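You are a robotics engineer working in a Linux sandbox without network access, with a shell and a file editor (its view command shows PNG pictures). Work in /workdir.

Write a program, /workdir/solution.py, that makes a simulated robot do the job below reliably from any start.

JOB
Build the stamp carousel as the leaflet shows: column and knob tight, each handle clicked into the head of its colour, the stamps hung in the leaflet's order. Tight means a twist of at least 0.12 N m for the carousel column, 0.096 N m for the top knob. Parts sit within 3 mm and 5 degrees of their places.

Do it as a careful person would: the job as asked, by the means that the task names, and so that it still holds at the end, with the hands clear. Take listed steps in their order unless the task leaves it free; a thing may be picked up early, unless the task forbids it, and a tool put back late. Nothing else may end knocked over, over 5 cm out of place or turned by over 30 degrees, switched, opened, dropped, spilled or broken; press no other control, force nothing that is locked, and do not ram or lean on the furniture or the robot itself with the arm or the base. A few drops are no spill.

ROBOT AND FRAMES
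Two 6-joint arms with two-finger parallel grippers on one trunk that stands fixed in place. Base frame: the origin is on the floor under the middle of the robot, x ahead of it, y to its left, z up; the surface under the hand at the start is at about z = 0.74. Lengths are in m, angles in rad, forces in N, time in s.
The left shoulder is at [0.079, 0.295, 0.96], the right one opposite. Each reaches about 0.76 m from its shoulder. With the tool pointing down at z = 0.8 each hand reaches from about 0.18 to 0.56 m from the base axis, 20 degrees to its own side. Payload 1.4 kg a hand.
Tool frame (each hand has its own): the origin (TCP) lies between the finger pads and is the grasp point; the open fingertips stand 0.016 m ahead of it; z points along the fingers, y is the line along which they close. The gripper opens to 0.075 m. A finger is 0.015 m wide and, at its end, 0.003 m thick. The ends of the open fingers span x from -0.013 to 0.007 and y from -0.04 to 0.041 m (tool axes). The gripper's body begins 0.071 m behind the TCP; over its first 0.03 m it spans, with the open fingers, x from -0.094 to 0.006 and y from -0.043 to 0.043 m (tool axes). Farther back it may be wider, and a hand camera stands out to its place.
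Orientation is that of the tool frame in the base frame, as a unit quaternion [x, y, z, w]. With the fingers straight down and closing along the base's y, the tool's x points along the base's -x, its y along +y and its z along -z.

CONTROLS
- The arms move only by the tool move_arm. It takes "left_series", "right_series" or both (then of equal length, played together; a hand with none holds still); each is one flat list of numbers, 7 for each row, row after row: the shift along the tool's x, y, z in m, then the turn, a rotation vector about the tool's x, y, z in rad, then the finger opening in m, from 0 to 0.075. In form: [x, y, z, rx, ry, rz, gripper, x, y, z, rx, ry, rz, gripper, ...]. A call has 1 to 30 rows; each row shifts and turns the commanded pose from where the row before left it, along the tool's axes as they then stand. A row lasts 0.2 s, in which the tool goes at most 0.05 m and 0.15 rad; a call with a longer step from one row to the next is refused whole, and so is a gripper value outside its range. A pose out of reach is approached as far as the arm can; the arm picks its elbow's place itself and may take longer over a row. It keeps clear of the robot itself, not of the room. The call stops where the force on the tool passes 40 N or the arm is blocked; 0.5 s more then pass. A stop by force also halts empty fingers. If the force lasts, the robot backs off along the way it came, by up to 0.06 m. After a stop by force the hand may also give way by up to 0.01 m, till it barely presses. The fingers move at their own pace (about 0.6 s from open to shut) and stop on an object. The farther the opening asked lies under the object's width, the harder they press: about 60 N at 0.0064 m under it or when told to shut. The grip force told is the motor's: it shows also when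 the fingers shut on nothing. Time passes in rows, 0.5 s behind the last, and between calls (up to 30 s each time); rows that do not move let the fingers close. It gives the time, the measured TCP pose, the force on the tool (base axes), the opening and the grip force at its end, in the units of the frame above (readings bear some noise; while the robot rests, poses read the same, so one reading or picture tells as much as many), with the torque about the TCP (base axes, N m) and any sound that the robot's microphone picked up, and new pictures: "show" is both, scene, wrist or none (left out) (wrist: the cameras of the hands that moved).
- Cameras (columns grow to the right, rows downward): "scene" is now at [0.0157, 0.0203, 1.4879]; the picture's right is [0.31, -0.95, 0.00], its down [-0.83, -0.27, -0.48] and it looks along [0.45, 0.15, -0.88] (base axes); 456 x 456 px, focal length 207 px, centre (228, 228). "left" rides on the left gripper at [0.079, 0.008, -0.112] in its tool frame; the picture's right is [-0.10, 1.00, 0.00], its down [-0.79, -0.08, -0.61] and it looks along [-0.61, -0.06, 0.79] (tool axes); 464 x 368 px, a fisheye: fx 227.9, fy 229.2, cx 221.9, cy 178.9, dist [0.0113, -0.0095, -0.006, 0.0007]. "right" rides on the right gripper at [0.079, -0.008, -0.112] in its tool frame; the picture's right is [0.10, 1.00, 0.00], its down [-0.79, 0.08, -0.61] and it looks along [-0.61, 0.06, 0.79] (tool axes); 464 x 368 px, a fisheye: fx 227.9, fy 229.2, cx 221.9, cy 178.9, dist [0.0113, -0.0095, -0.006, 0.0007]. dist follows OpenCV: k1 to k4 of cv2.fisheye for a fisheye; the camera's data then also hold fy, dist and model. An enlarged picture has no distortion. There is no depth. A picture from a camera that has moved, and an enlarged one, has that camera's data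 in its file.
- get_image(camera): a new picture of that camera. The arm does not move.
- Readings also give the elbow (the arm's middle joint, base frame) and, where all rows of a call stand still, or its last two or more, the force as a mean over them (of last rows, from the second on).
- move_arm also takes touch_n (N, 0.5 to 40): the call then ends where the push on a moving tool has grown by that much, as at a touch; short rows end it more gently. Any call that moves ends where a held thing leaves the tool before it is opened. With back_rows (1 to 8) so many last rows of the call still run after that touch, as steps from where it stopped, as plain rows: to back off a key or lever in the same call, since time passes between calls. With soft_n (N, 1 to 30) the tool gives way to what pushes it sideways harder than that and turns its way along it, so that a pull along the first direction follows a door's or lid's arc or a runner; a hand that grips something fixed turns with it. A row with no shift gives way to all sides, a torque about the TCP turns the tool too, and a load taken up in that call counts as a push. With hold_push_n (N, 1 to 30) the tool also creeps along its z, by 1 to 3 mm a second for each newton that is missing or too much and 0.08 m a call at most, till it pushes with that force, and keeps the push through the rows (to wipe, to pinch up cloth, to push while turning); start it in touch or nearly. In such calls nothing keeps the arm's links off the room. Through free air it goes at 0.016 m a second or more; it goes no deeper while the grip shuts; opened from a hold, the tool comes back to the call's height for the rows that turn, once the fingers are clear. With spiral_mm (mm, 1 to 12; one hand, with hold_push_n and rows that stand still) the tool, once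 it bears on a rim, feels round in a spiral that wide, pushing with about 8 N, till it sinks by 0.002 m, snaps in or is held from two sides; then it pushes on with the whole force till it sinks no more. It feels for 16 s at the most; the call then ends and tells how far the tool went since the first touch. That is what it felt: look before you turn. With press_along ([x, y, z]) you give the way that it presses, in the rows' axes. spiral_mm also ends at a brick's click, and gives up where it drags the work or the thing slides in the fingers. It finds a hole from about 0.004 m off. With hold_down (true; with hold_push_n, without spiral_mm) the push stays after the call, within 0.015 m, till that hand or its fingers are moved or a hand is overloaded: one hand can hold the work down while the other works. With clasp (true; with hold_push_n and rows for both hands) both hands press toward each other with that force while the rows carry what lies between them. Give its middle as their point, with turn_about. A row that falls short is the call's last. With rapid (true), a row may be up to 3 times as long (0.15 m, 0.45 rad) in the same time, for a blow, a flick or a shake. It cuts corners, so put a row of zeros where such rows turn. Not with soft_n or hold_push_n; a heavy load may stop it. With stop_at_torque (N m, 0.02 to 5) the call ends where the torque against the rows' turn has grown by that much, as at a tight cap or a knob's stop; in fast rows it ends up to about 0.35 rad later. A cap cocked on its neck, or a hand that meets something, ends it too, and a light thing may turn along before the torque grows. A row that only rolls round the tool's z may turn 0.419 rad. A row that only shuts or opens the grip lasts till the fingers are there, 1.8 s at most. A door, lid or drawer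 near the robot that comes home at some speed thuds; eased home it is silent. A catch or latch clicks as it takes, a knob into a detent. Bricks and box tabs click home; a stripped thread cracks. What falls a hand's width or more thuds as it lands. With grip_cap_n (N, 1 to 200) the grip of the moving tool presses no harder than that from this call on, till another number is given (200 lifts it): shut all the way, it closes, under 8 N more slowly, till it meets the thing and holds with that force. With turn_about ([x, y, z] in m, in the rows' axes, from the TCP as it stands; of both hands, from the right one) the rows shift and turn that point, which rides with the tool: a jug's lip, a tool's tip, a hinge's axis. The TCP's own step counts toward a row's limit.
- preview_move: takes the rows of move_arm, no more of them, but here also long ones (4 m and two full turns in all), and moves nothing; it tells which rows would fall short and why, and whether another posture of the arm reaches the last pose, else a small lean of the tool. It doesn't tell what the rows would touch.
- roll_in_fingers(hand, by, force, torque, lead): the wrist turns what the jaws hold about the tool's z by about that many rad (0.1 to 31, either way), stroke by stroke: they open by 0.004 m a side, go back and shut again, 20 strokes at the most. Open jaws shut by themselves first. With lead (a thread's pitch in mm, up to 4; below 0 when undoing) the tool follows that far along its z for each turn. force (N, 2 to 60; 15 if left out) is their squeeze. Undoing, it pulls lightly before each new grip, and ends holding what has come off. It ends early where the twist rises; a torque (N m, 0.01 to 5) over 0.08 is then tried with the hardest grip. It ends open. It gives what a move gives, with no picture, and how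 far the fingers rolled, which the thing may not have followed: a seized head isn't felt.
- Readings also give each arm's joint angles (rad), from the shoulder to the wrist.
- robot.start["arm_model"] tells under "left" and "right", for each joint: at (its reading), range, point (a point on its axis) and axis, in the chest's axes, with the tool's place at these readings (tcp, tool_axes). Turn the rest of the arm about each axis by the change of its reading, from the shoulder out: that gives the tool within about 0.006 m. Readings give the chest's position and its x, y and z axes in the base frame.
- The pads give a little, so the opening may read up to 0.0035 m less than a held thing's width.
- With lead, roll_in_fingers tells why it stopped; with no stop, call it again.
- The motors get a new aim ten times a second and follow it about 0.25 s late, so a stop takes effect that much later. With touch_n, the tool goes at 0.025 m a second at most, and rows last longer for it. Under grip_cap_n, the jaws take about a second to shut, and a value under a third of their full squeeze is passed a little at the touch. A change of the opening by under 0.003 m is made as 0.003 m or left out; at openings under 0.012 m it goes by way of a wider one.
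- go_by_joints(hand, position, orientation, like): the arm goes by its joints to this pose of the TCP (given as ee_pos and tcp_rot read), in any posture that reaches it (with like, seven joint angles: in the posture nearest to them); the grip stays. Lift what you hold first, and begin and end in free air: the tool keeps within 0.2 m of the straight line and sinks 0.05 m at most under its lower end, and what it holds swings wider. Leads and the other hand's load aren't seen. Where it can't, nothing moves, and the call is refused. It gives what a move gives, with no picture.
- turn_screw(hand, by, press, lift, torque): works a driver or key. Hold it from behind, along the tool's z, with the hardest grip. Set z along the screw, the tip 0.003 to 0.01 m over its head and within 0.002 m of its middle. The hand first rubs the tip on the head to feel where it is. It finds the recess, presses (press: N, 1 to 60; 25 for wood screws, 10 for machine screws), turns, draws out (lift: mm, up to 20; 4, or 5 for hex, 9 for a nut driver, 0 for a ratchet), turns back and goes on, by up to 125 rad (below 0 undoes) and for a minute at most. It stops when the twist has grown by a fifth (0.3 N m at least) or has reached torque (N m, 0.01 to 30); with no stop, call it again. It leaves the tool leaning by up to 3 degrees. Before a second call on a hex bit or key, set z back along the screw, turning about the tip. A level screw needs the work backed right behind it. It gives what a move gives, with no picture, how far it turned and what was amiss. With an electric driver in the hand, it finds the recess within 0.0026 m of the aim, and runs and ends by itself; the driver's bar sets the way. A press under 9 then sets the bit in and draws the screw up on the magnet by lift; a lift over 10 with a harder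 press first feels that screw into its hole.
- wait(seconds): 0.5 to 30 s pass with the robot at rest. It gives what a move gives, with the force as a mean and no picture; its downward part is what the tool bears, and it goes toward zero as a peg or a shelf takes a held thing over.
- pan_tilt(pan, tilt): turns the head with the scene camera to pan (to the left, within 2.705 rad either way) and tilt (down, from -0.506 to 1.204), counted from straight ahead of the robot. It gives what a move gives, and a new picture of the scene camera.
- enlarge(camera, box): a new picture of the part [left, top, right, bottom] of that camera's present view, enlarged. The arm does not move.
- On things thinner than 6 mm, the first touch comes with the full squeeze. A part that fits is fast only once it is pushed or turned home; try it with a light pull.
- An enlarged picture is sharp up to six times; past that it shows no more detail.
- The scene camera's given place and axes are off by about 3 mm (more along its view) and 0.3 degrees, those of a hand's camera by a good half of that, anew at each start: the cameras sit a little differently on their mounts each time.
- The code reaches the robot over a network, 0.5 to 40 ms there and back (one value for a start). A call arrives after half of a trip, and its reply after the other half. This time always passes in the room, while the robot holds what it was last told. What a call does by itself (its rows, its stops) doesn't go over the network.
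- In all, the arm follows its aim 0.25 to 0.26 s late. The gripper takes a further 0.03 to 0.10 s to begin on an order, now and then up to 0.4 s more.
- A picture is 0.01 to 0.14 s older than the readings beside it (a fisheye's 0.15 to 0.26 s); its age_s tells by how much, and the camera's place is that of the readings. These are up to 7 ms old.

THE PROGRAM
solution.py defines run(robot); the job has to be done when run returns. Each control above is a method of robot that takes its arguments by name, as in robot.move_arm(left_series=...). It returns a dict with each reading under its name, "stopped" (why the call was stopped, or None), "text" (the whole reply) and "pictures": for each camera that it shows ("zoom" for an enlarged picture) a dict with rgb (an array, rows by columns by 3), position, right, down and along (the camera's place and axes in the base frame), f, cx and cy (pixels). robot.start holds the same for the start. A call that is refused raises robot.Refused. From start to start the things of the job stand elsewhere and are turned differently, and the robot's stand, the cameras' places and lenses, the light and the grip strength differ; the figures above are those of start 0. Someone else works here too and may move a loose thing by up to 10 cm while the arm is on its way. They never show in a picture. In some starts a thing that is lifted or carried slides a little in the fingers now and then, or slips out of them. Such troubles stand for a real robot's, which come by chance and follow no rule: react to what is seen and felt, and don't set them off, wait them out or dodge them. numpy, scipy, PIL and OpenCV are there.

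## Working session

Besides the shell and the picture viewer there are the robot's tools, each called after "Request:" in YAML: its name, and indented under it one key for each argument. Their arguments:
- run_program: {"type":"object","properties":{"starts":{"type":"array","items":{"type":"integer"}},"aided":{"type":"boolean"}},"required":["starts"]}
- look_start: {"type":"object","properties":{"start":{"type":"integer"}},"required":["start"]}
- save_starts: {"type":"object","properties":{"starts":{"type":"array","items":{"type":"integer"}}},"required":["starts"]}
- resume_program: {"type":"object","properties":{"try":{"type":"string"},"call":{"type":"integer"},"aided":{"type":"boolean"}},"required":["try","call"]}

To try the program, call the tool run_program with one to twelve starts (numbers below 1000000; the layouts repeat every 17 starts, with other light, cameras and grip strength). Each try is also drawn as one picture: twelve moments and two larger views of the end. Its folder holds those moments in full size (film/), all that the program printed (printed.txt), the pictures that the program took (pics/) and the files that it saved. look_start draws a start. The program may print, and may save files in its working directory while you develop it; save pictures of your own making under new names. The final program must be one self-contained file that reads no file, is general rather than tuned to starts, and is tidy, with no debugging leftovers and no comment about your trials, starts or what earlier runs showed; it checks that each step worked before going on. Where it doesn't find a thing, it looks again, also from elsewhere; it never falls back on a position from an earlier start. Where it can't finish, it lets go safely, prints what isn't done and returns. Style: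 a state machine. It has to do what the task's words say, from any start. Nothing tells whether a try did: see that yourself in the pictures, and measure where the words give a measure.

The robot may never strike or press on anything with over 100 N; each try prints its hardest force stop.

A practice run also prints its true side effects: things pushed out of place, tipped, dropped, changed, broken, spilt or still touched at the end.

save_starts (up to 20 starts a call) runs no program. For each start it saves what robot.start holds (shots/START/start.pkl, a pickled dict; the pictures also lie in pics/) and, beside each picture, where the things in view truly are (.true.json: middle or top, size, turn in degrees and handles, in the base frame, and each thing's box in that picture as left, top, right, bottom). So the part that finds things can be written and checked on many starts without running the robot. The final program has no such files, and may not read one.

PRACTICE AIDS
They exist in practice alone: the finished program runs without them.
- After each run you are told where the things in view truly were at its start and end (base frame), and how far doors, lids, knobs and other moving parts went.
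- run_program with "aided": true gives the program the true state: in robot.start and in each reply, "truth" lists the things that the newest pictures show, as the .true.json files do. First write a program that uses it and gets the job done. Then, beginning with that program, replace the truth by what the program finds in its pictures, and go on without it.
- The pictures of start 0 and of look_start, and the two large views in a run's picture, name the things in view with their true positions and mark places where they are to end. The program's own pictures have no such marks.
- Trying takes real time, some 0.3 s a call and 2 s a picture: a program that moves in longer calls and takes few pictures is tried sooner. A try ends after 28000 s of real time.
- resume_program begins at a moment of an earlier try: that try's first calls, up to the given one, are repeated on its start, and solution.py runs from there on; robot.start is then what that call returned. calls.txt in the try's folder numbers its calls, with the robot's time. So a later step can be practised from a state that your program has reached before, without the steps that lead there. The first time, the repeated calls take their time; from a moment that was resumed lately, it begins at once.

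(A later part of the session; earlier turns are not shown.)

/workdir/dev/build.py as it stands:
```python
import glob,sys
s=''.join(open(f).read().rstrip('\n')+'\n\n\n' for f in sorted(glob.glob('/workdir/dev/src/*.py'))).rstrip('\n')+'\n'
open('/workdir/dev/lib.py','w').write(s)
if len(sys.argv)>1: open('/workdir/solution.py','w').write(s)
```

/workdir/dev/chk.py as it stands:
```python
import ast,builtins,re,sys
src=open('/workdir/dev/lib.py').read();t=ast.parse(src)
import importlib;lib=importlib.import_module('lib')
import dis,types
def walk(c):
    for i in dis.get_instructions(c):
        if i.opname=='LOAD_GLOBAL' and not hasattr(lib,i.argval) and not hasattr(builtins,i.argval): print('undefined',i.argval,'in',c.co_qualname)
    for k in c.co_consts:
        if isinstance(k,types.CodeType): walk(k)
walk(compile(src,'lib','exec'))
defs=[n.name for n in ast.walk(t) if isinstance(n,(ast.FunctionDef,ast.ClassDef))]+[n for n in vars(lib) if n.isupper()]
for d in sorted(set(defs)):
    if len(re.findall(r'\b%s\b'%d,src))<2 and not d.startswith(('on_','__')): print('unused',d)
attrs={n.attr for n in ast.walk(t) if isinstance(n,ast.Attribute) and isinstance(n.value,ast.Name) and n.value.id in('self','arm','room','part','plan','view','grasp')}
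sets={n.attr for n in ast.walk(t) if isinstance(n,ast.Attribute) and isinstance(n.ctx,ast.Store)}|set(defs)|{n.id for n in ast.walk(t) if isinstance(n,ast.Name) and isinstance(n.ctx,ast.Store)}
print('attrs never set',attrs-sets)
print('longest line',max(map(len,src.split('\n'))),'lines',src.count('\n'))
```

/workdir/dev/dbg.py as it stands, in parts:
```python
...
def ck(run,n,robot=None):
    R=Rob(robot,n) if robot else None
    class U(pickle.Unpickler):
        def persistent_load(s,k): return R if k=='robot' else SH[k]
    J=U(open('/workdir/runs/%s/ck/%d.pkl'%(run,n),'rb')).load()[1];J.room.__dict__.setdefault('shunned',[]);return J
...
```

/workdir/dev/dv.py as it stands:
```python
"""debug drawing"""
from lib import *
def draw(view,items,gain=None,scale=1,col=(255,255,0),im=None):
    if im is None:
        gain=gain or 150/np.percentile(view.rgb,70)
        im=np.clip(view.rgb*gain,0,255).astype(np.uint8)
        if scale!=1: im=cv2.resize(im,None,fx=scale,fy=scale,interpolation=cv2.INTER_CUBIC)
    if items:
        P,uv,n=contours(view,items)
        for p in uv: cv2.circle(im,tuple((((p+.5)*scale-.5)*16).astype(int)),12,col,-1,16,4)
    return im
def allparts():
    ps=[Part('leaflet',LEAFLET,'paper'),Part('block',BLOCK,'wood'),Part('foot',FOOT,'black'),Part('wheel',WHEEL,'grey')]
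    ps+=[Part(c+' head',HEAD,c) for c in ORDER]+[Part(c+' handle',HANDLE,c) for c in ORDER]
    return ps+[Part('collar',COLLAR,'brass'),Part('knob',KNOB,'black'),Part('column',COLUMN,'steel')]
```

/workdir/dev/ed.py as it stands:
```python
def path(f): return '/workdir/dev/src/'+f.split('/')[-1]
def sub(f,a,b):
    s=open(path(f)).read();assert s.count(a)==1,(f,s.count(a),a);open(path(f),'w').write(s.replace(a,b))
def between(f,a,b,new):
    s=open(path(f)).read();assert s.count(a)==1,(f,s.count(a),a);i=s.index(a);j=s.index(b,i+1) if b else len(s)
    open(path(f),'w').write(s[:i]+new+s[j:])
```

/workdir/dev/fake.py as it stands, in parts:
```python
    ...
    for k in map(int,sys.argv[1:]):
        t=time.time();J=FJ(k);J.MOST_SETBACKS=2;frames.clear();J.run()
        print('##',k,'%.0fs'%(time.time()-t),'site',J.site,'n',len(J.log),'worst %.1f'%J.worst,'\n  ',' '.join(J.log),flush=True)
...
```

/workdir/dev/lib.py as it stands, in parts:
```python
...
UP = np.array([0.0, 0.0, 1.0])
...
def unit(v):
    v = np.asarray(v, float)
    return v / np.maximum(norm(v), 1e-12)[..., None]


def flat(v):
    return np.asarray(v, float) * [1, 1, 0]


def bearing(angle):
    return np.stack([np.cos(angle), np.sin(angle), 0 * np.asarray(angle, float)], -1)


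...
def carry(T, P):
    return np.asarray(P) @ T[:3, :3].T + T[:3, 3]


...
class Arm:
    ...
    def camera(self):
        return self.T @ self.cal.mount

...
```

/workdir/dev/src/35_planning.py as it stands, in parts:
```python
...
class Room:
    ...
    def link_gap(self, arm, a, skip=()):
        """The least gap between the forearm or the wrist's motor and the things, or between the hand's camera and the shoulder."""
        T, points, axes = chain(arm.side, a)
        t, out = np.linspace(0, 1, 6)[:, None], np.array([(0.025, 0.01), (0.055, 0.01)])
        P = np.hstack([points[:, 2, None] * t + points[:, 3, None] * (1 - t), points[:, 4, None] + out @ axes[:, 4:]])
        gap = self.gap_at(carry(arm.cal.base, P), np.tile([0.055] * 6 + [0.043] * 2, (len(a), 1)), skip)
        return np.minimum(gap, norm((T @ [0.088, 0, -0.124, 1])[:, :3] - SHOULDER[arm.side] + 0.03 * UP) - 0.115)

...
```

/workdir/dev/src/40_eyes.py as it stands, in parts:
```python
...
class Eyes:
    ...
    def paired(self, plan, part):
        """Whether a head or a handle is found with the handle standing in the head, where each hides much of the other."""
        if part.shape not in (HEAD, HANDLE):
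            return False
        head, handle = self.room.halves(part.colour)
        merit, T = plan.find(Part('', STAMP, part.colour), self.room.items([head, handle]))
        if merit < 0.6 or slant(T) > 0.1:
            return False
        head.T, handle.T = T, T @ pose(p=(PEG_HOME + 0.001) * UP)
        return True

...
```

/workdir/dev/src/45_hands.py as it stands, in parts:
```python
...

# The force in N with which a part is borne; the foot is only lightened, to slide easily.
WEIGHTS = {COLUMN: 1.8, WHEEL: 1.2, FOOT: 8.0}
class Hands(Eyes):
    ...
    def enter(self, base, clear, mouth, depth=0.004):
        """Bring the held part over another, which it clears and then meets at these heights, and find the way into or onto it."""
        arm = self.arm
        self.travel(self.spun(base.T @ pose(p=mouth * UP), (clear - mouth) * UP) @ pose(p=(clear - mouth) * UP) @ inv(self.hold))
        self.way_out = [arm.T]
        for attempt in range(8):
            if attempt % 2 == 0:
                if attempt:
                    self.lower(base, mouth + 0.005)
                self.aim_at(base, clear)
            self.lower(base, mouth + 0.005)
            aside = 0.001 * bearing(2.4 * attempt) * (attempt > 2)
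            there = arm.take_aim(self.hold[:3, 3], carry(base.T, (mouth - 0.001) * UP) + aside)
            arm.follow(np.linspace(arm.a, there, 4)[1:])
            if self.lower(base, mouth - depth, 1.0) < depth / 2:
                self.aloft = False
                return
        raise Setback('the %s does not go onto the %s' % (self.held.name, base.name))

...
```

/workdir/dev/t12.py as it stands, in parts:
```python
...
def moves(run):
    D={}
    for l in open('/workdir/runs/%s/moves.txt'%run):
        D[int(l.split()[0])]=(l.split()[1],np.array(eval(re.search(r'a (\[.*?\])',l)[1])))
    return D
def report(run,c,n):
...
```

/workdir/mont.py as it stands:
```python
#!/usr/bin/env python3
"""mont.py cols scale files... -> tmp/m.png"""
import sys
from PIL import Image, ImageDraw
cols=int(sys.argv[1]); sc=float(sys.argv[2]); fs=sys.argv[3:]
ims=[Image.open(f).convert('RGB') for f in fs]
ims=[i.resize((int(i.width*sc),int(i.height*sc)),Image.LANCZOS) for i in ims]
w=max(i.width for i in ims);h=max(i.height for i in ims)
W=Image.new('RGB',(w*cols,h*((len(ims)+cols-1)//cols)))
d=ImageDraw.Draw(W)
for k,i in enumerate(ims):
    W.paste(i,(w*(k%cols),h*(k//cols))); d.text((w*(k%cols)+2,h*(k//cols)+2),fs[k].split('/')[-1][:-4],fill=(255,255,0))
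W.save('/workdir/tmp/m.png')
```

```bash
cd /workdir/runs/052_start41/v; python3 /workdir/mont.py 2 0.8 0461_1.jpg 0504_1.jpg 0526_1.jpg 0568_1.jpg; cd /workdir/dev; cat t12.py | head -50; grep -n '^699 \|^692 ' ../runs/052_start39/moves.txt
```

```text
from dbg import *
np.set_printoptions(precision=3)
import re
def moves(run):
    D={}
    for l in open('/workdir/runs/%s/moves.txt'%run):
        D[int(l.split()[0])]=(l.split()[1],np.array(eval(re.search(r'a (\[.*?\])',l)[1])))
    return D
def report(run,c,n):
    J=ck(run,c);side,a=moves(run)[n];arm=J.arms[side=='r'];T,pts,axes=chain(arm.side,a);T=arm.cal.base@T;pts=carry(arm.cal.base,pts)
    print(run,n,side,a,'tcp',T[:3,3],'\n elbow',pts[2],'wrist',pts[3],'centre',pts[4],'cam',carry(T,[.088,0,-.124]),'\n tool axes',T[:3,:3].T.round(2).tolist())
    B=hand_balls(.036);P=carry(T,B[:,:3])
    for p in J.room.parts.values():
        if p.T is None: continue
        d=p.shape.distance(carry(inv(p.T),P))-B[:,3];e=p.shape.distance(carry(inv(p.T),pts[3:5]))
        if d.min()<.02 or e.min()<.11: print('  ',p.name,p.place,'hand %.3f'%d.min(),B[d.argmin()],'wrist,centre',e, 'in tool',carry(inv(T),p.place))
    d=P[:,2]-B[:,3]-TABLE;print('   table',d.min(),B[d.argmin()])
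    d=PLATFORM[0].distance(carry(inv(PLATFORM[1]),P))-B[:,3];print('   platform',d.min(),B[d.argmin()])
if __name__=='__main__':
    report('052_start45',483,494);report('052_start45',483,495);report('052_start39',675,699)
394:692 l 1375.1 rows 1 a [-0.67, 0.23, 2.48, -0.4, -0.28, -0.24] short [ 2.3 -7.   2.6  0.4 -6.5  3.5] pull [ 5.6 -6.6 -5.2  5.4 -7.2  5.4] [-0. -0. -0.]
401:699 l 1388.0 rows 2 a [-0.66, 0.26, 2.48, -0.47, -0.32, -0.26] short [-3.6 -1.   7.  29.9 13.7  5.8] pull [ 0.8  3.4  2.7 45.1 12.5  7.4] [-0. -0. -1.]
```

View /workdir/tmp/m.png

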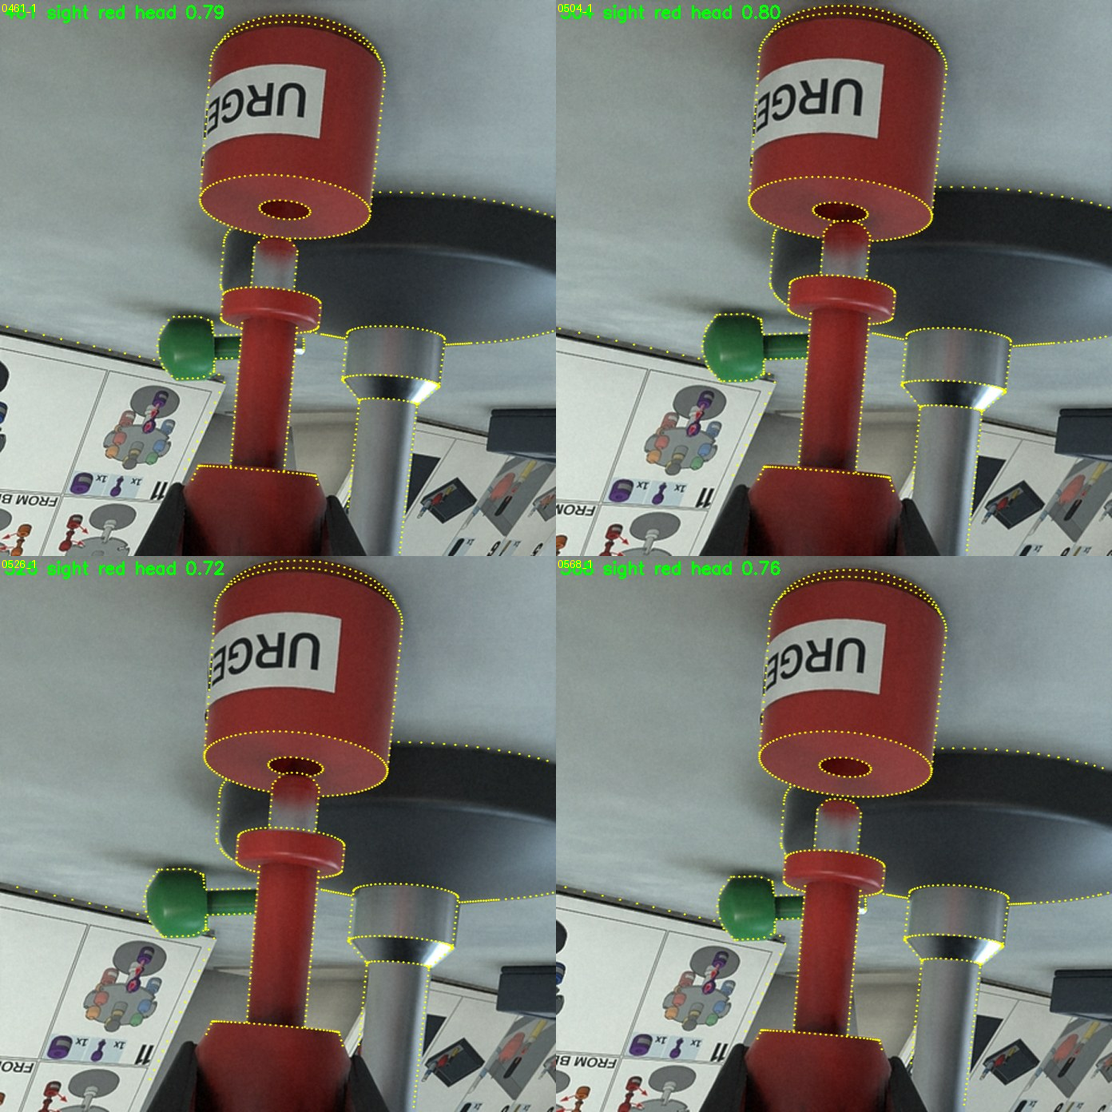

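```bash
cd /workdir/dev; python3 - <<'EOF'
from t12 import *
report('052_start39',675,699)
J=ck('052_start39',675);a=moves('052_start39')[699][1];print(J.room.link_gap(J.arms[0],a[None]))
report('052_start41',450,469)
J=ck('052_start41',450);a=moves('052_start41')[469][1];print(J.room.link_gap(J.arms[1],a[None]))
EOF
grep -n '^46[2-9] ' ../runs/052_start41/moves.txt | cut -c1-200;  cat ../tmp/f1.txt | cut -c1-600 | tail -n +4
```

```text
052_start39 699 l [-0.66  0.26  2.48 -0.47 -0.32 -0.26] tcp [0.347 0.033 0.827] 
 elbow [0.127 0.25  1.211] wrist [0.249 0.158 1.01 ] centre [0.295 0.124 0.963] cam [0.274 0.166 0.833] 
 tool axes [[-0.28, 0.54, -0.79], [0.88, 0.48, 0.02], [0.39, -0.69, -0.61]]
   table 0.07341257109120869 [ 0.098 -0.015 -0.126  0.012]
   platform 0.06696018959619536 [ 0.086 -0.015 -0.134  0.012]
[0.03]
052_start41 469 r [ 1.05  0.75  1.86 -0.5  -0.29 -0.2 ] tcp [0.374 0.163 0.82 ] 
 elbow [ 0.154 -0.127  1.152] wrist [0.246 0.026 0.974] centre [0.279 0.081 0.937] cam [0.259 0.066 0.801] 
 tool axes [[-0.36, -0.3, -0.88], [-0.65, 0.76, 0.01], [0.67, 0.57, -0.47]]
   table 0.04036610151367126 [ 0.098 -0.015 -0.126  0.012]
   platform 0.05278046074641822 [ 0.086  0.015 -0.134  0.012]
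[0.03]
263:462 r 979.0 rows 1 a [1.05, 0.73, 1.86, -0.45, -0.29, -0.2] short [-0.5 -0.2 -3.2 -1.8 -1.  -2.1] pull [ 1.8 -3.7 -5.8 -2.3  1.6  0.9] [-0. -0. -0.]
264:463 r 981.0 rows 5 a [1.05, 0.73, 1.86, -0.47, -0.29, -0.2] short [ 2.3 -0.8  1.1  2.2 -2.3  0.8] pull [ 4.  -4.2 -1.7  1.2  0.6  3.1] 
265:464 r 982.9 rows 5 a [1.05, 0.73, 1.86, -0.46, -0.29, -0.2] short [-2.3  1.  -0.4 -0.9  0.8 -0.9] pull [ 0.6 -2.6 -3.1 -1.5  3.   1.8] 
266:465 r 984.9 rows 5 a [1.05, 0.73, 1.86, -0.47, -0.29, -0.2] short [-0.4 -0.9  0.6 -0.1  1.3 -1.5] pull [ 1.9 -4.3 -2.2 -0.8  3.4  1.4] 
267:466 r 986.8 rows 5 a [1.05, 0.73, 1.86, -0.47, -0.29, -0.2] short [-5.7 -0.4 -0.3 -0.   0.3 -0.1] pull [-1.2 -3.8 -3.  -0.7  2.6  2.4] 
268:467 r 988.8 rows 5 a [1.05, 0.73, 1.86, -0.47, -0.29, -0.2] short [-2.5  0.6 -0.3  0.3 -0.8  0.2] pull [ 0.5 -3.  -3.  -0.4  1.8  2.7] 
269:468 r 990.5 rows 3 a [1.05, 0.75, 1.86, -0.47, -0.29, -0.2] short [ 0.   1.5  0.6  1.2 -0.1 -0.5] pull [ 2.2 -2.1 -2.2  0.4  2.3  2.2] 
270:469 r 992.0 rows 2 a [1.05, 0.75, 1.86, -0.5, -0.29, -0.2] short [ 0.4  3.2  1.3 21.1  1.4 -1.3] pull [ 2.5  6.2  3.  33.   5.3  1.6] [-0. -0. -1.]
```

```bash
cd /workdir/dev; python3 - <<'EOF'
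from ed import *
sub('45_hands.py','''        for attempt in range(8):
            if attempt % 2 == 0:''','''        for attempt, (along, across) in enumerate(FEELING):
            if attempt % 2 == 0:''')
sub('45_hands.py','''            aside = 0.001 * bearing(2.4 * attempt) * (attempt > 2)
''','''            sight = flat(unit(carry(base.T, mouth * UP) - arm.camera[:3, 3]))
            aside = along * sight + across * np.cross(UP, unit(sight))
''')
sub('45_hands.py','''# The force in N with which a part is borne''','''# Where a hole is felt for, along the line of sight and across it. A part that misses tends to slide away from the camera.
FEELING = np.array([(0, 0), (-2, 0), (-0.5, 0), (-4, 0), (2, 0), (-1, 1), (-1, -1), (4, 0)]) / 1000

# The force in N with which a part is borne''')
sub('40_eyes.py','merit < 0.6 or slant','merit < 0.57 or slant')
EOF
python3 build.py; python3 chk.py; pgrep -af fake.py; cat ../tmp/f1.txt | cut -c1-100; cd /workdir/runs;  awk '/take orange handle/{f=1} f{print} /did not stay/{exit}' 052_start35/log.txt | tail -8 | sed 's/  */ /g' | cut -c1-120;  awk '/\[1020\]|\[102.\]/{f=1} f{print} /\[1080\]/{exit}' 052_start44/log.txt | sed 's/  */ /g' | cut -c1-140
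```

```text
attrs never set set()
longest line 146 lines 2206
9663 timeout 500 python3 fake.py 8 7 4 5
The stamp carousel is built.
## 8 141s site [0.41 0.19 0.  ] n 27 worst -1.3 
   oH[L0 -5 -0.2 -0.2]>30,29 rh[L0 -80 -0.1 -0.2]>36,-8 gh[R1 -85 -0.6 -0.3]>27,11 knob[L0 0 -0.1 -0
 [592] settle(1) [-0.3 0.2 -0.4 -3.7 0.7 -6.2]
 [593] took: opening 25.2 (width 26.0)
 [594] put orange handle at [449.4 16.6 753.6]
 [596] locate(0) 0.70 [-0.2 -0. -0.2 0. 2.3 1. ]
 [596] hold 1.00 [-0.6 -0.1 -0. 0. -0. 0. ]
 [601] locate(0) 0.70 [ 0.3 0.2 -0.4 0.8 -2.2 0.2]
 [601] sight orange handle 0.30 [0. 0. 0. 0.]
!! [601] Setback: the orange handle did not stay where it was put
== [1020] LOOK ['purple stamp'] robot 1968 s, real 2739 s
 [1030] sight foot 0.90 [ 0. -0. 0. -0.1]
 [1030] wheel tilt 8 stamps [-1.5 -0.1 -0.1] [ 0.6 -0.6 0.1] [ 0.7 -0.3 0. ] [-0.6 -0.3 0. ] [ 1.3 -1.2 -0. ]
 [1030] confirm moved purple head [-1.9 -2.2 -0. -0. ]
 [1030] confirm moved purple handle [-1.7 -1.8 -0. 0. ]
== [1030] PRESS ['purple stamp'] robot 1974 s, real 2750 s
 [1030] take purple handle left grip 0 lean 20 merit -0.12 at [409.2 50. 806.7]
 [1032] locate(0) 0.85 [-0. 0. -0.3 -2.6 -1.3 1.6]
 [1032] sight purple handle 0.85 [ 0.4 -0.5 0. -0. ]
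 [1033] settle(0) [-0.4 0.4 0.8 0.5 1.6 0.9]
 [1037] settle(3) [ 0.7 0.3 1. -4.8 0.1 4.6]
 [1038] took: opening 25.3 (width 26.0)
 [1039] lower 13.7 (8,) -> [ 1.3 -0.6 14.7] [-4.2 1.6]
 [1040] lower 13.7 (14,) -> [ 1.6 -1.4 14.1] [-4.5 4. ]
 [1041] heard: snap
 [1041] lower 13.7 (19,) -> [ 1. -2.2 13.3] [-5.2 7. ]
== [1041] HANG ['purple stamp'] robot 1997 s, real 2772 s
 [1043] STOPPED: stopped in row 8 (left hand): the held thing left the tool; the commanded pose is now the measured one
!! [1044] Setback: the left arm stopped: stopped in row 8 (left hand): the held thing left the tool; the commanded pose is now the measured 
== [1044] RECOVER ['purple stamp'] robot 2003 s, real 2780 s
== [1047] LOOK ['purple stamp'] robot 2008 s, real 2784 s
 [1057] sight foot 0.89 [ 0. -0. 0. -0.1]
 [1057] wheel tilt 8 stamps [-1.5 0.1 -0.1] [ 0.6 -0.7 0.1] [ 0.7 -0.3 0. ] [-0.6 -0.3 0. ] [ 1.3 -1.2 -0. ]
 [1057] sought purple stamp: (array([369.2, 153.9, 753.9]), 'tilt 92', None)
== [1057] HANG ['purple stamp'] robot 2013 s, real 2795 s
 [1057] take purple stamp left grip 0 lean -60 merit -0.36 at [369.2 153.9 753.9]
 [1059] locate(0) 0.81 [-0.3 0.3 -0.1 -0.7 0.4 -0.2]
 [1059] sight purple stamp 0.87 [-0.8 1.1 -0. 2.2]
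 [1062] settle(2) [ 0.9 -0.2 -0. -10.3 -10.4 1.9]
 [1063] settle(0) [-0.6 0.3 0. -5.1 -1. -2. ]
 [1064] took: opening 25.3 (width 26.0)
 [1065] put purple stamp at [395.6 105. 805.2]
 [1066] STOPPED: stopped in row 6 (left hand): the held thing left the tool; the commanded pose is now the measured one
!! [1067] Setback: the left arm stopped: stopped in row 6 (left hand): the held thing left the tool; the commanded pose is now the measured 
== [1067] RECOVER ['purple stamp'] robot 2040 s, real 2824 s
== [1070] LOOK ['purple stamp'] robot 2045 s, real 2829 s
 [1080] sight foot 0.89 [ 0. -0. 0. -0.1]
```

```bash
cd /workdir/dev; export OMP_NUM_THREADS=1 OPENBLAS_NUM_THREADS=1; sleep 60; cat ../tmp/f1.txt | cut -c1-1000 | tail -n +4; pkill -f fake.py; sed -i 's/J.MOST_SETBACKS=2;/J.MOST_SETBACKS=2;J.MOST_STEPS=130;/' fake.py; (timeout 1500 python3 fake.py 7 4 5 6 0 > ../tmp/f1.txt 2>&1 &) ; (timeout 1500 python3 fake.py 12 13 14 15 16 > ../tmp/f2.txt 2>&1 &); sleep 500; cat ../tmp/f1.txt ../tmp/f2.txt | cut -c1-150
```

```text
The stamp carousel is built.
## 7 142s site [0.43 0.26 0.  ] n 27 worst -2.3 
   rH[L0 0 -0.1 -0.1]>37,13 foot[L0 10 -1.0]drag9 column[L1 60 -1.6 -0.7]>37,35 column[L0 0 -0.2 -0.3]IN wheel[L0 10 -0.5 -0.1]IN collar[L0 10 -1.0 -0.1]IN knob[L0 0 -0.1 -0.6]IN rh[R0 -75 -0.1 -0.3]>41,2 rh[R0 60 -0.3 -0.3]IN rh[L0 20 -0.1 -0.2]HANG oh[R1 60 -0.8 -0.6]IN oh[L0 20 -0.4 -0.2]HANG yH[L0 40 -0.3 -0.3]>56,16 yh[L0 130 -0.3 -0.3]>37,-0 yh[R0 58 -0.3 -0.3]IN yh[L0 20 -0.2 -0.2]HANG gH[R0 5 -0.1 -0.1]>41,-6 gh[L0 90 -0.5 -0.4]>40,2 gh[L0 50 -0.4 -0.2]IN gh[L0 20 -0.2 -0.2]HANG bH[R1 55 -1.3 -0.8]>45,12 bh[R0 -85 -0.1 -0.2]>42,-14 bh[R0 50 -0.3 -0.2]IN bh[L0 10 -0.1 -0.2]HANG ph[R3 -70 -2.3 -0.6]>42,-14 ph[R0 50 -0.3 -0.2]IN ph[L0 20 -0.1 -0.2]HANG
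The stamp carousel is built.
## 7 142s site [0.43 0.26 0.  ] n 27 worst -2.3 
   rH[L0 0 -0.1 -0.1]>37,13 foot[L0 10 -1.0]drag9 column[L1 60 -1.6 -0.7]>37,35 column[L0 0 -0.2 -0.3]IN wheel[L0 10 -0.5 -0.1]IN collar[L0 10 -1.0 -0
The stamp carousel is built.
## 4 115s site [0.42 0.22 0.  ] n 22 worst -0.9 
   column[L2 58 -0.9 -0.8]>29,8 foot[L0 5 -0.9]drag10 column[L0 0 -0.2 -0.2]IN wheel[L0 0 -0.4 -0.2]IN collar[L0 0 -0.6 -0.2]IN knob[L0 0 -0.2 -0.4]IN
The stamp carousel is built.
## 5 145s site [0.36 0.3  0.  ] n 27 worst -2.0 
   column[L1 -55 -0.9 -0.5]>32,8 foot[L0 5 -1.0]drag25 column[L0 0 -0.2 -0.1]IN wheel[L0 0 -0.5 -0.1]IN collar[L0 20 -1.1 -0.1]IN knob[L0 30 -0.2 -0.2
The stamp carousel is built.
## 6 76s site [0.4  0.25 0.  ] n 24 worst -2.7 
   yH[L0 20 -0.2 -0.3]>45,-5 ph[L0 -80 -0.1 -0.2]>43,3 foot[L0 15 -1.4]drag14 column[L1 -50 -0.9 -0.5]>38,13 column[L0 0 -0.3 -0.3]IN wheel[L0 10 -0.5
The stamp carousel is built.
## 12 167s site [0.37 0.24 0.  ] n 30 worst -1.0 
   collar[L0 0 -0.5 -0.5]>34,5 knob[L0 -10 -0.1 -0.2]>39,2 foot[L0 5 -1.0]drag14 column[L1 100 -0.5 -0.5]>41,6 column[L1 60 -0.8 -0.6]>40,11 column[L0
The stamp carousel is built.
## 13 92s site [0.39 0.31 0.  ] n 25 worst -1.0 
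   column[L2 60 -0.9 -0.8]>39,10 foot[L0 10 -1.0]drag19 column[L0 0 -0.3 -0.1]IN wheel[L1 10 -0.4 -0.2]IN collar[L0 0 -0.5 -0.2]IN knob[L0 50 -0.3 -0.
The stamp carousel is built.
## 14 118s site [0.41 0.2  0.  ] n 23 worst -1.4 
   column[L1 -55 -0.8 -0.5]>31,30 foot[L0 20 -1.4]drag16 column[L0 0 -0.2 -0.1]IN wheel[L0 0 -0.4 -0.2]IN collar[L0 0 -0.7 -0.2]IN knob[L0 0 -0.1 -0.3
The stamp carousel is built.
## 15 67s site [0.4  0.32 0.  ] n 24 worst -1.6 
   foot[L0 5 -0.9]drag11 column[L1 -55 -0.7 -0.5]>40,20 column[L0 0 -0.2 -0.1]IN wheel[L1 10 -0.3 -0.2]IN collar[L0 10 -0.8 -0.0]IN knob[L0 0 -0.1 -0.
```

```bash
sleep 100; cd /workdir/dev; tail -n 3 ../tmp/f1.txt ../tmp/f2.txt | cut -c1-100; pkill -f fake.py; cat ../solution.py
```

```text
==> ../tmp/f1.txt <==
The stamp carousel is built.
## 0 103s site [0.35 0.32 0.  ] n 24 worst -0.9 
   foot[L0 0 -0.7]drag9 column[L1 -55 -0.6 -0.6]>41,20 column[L0 0 -0.3 -0.1]IN wheel[L0 0 -0.4 -0.2

==> ../tmp/f2.txt <==
The stamp carousel is built.
## 16 147s site [0.42 0.26 0.  ] n 26 worst -1.9 
   knob[L0 -5 -0.1 -0.1]>36,4 foot[L0 5 -1.0]drag12 column[R0 -50 -0.9 -0.5]>33,11 column[L0 0 -0.2 
import sys
sys.path.insert(0,'/workdir/dev')
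from dbg import *
def run(robot):
    drive(robot, stop=lambda J: sum(J.setbacks.values())>=9)
```

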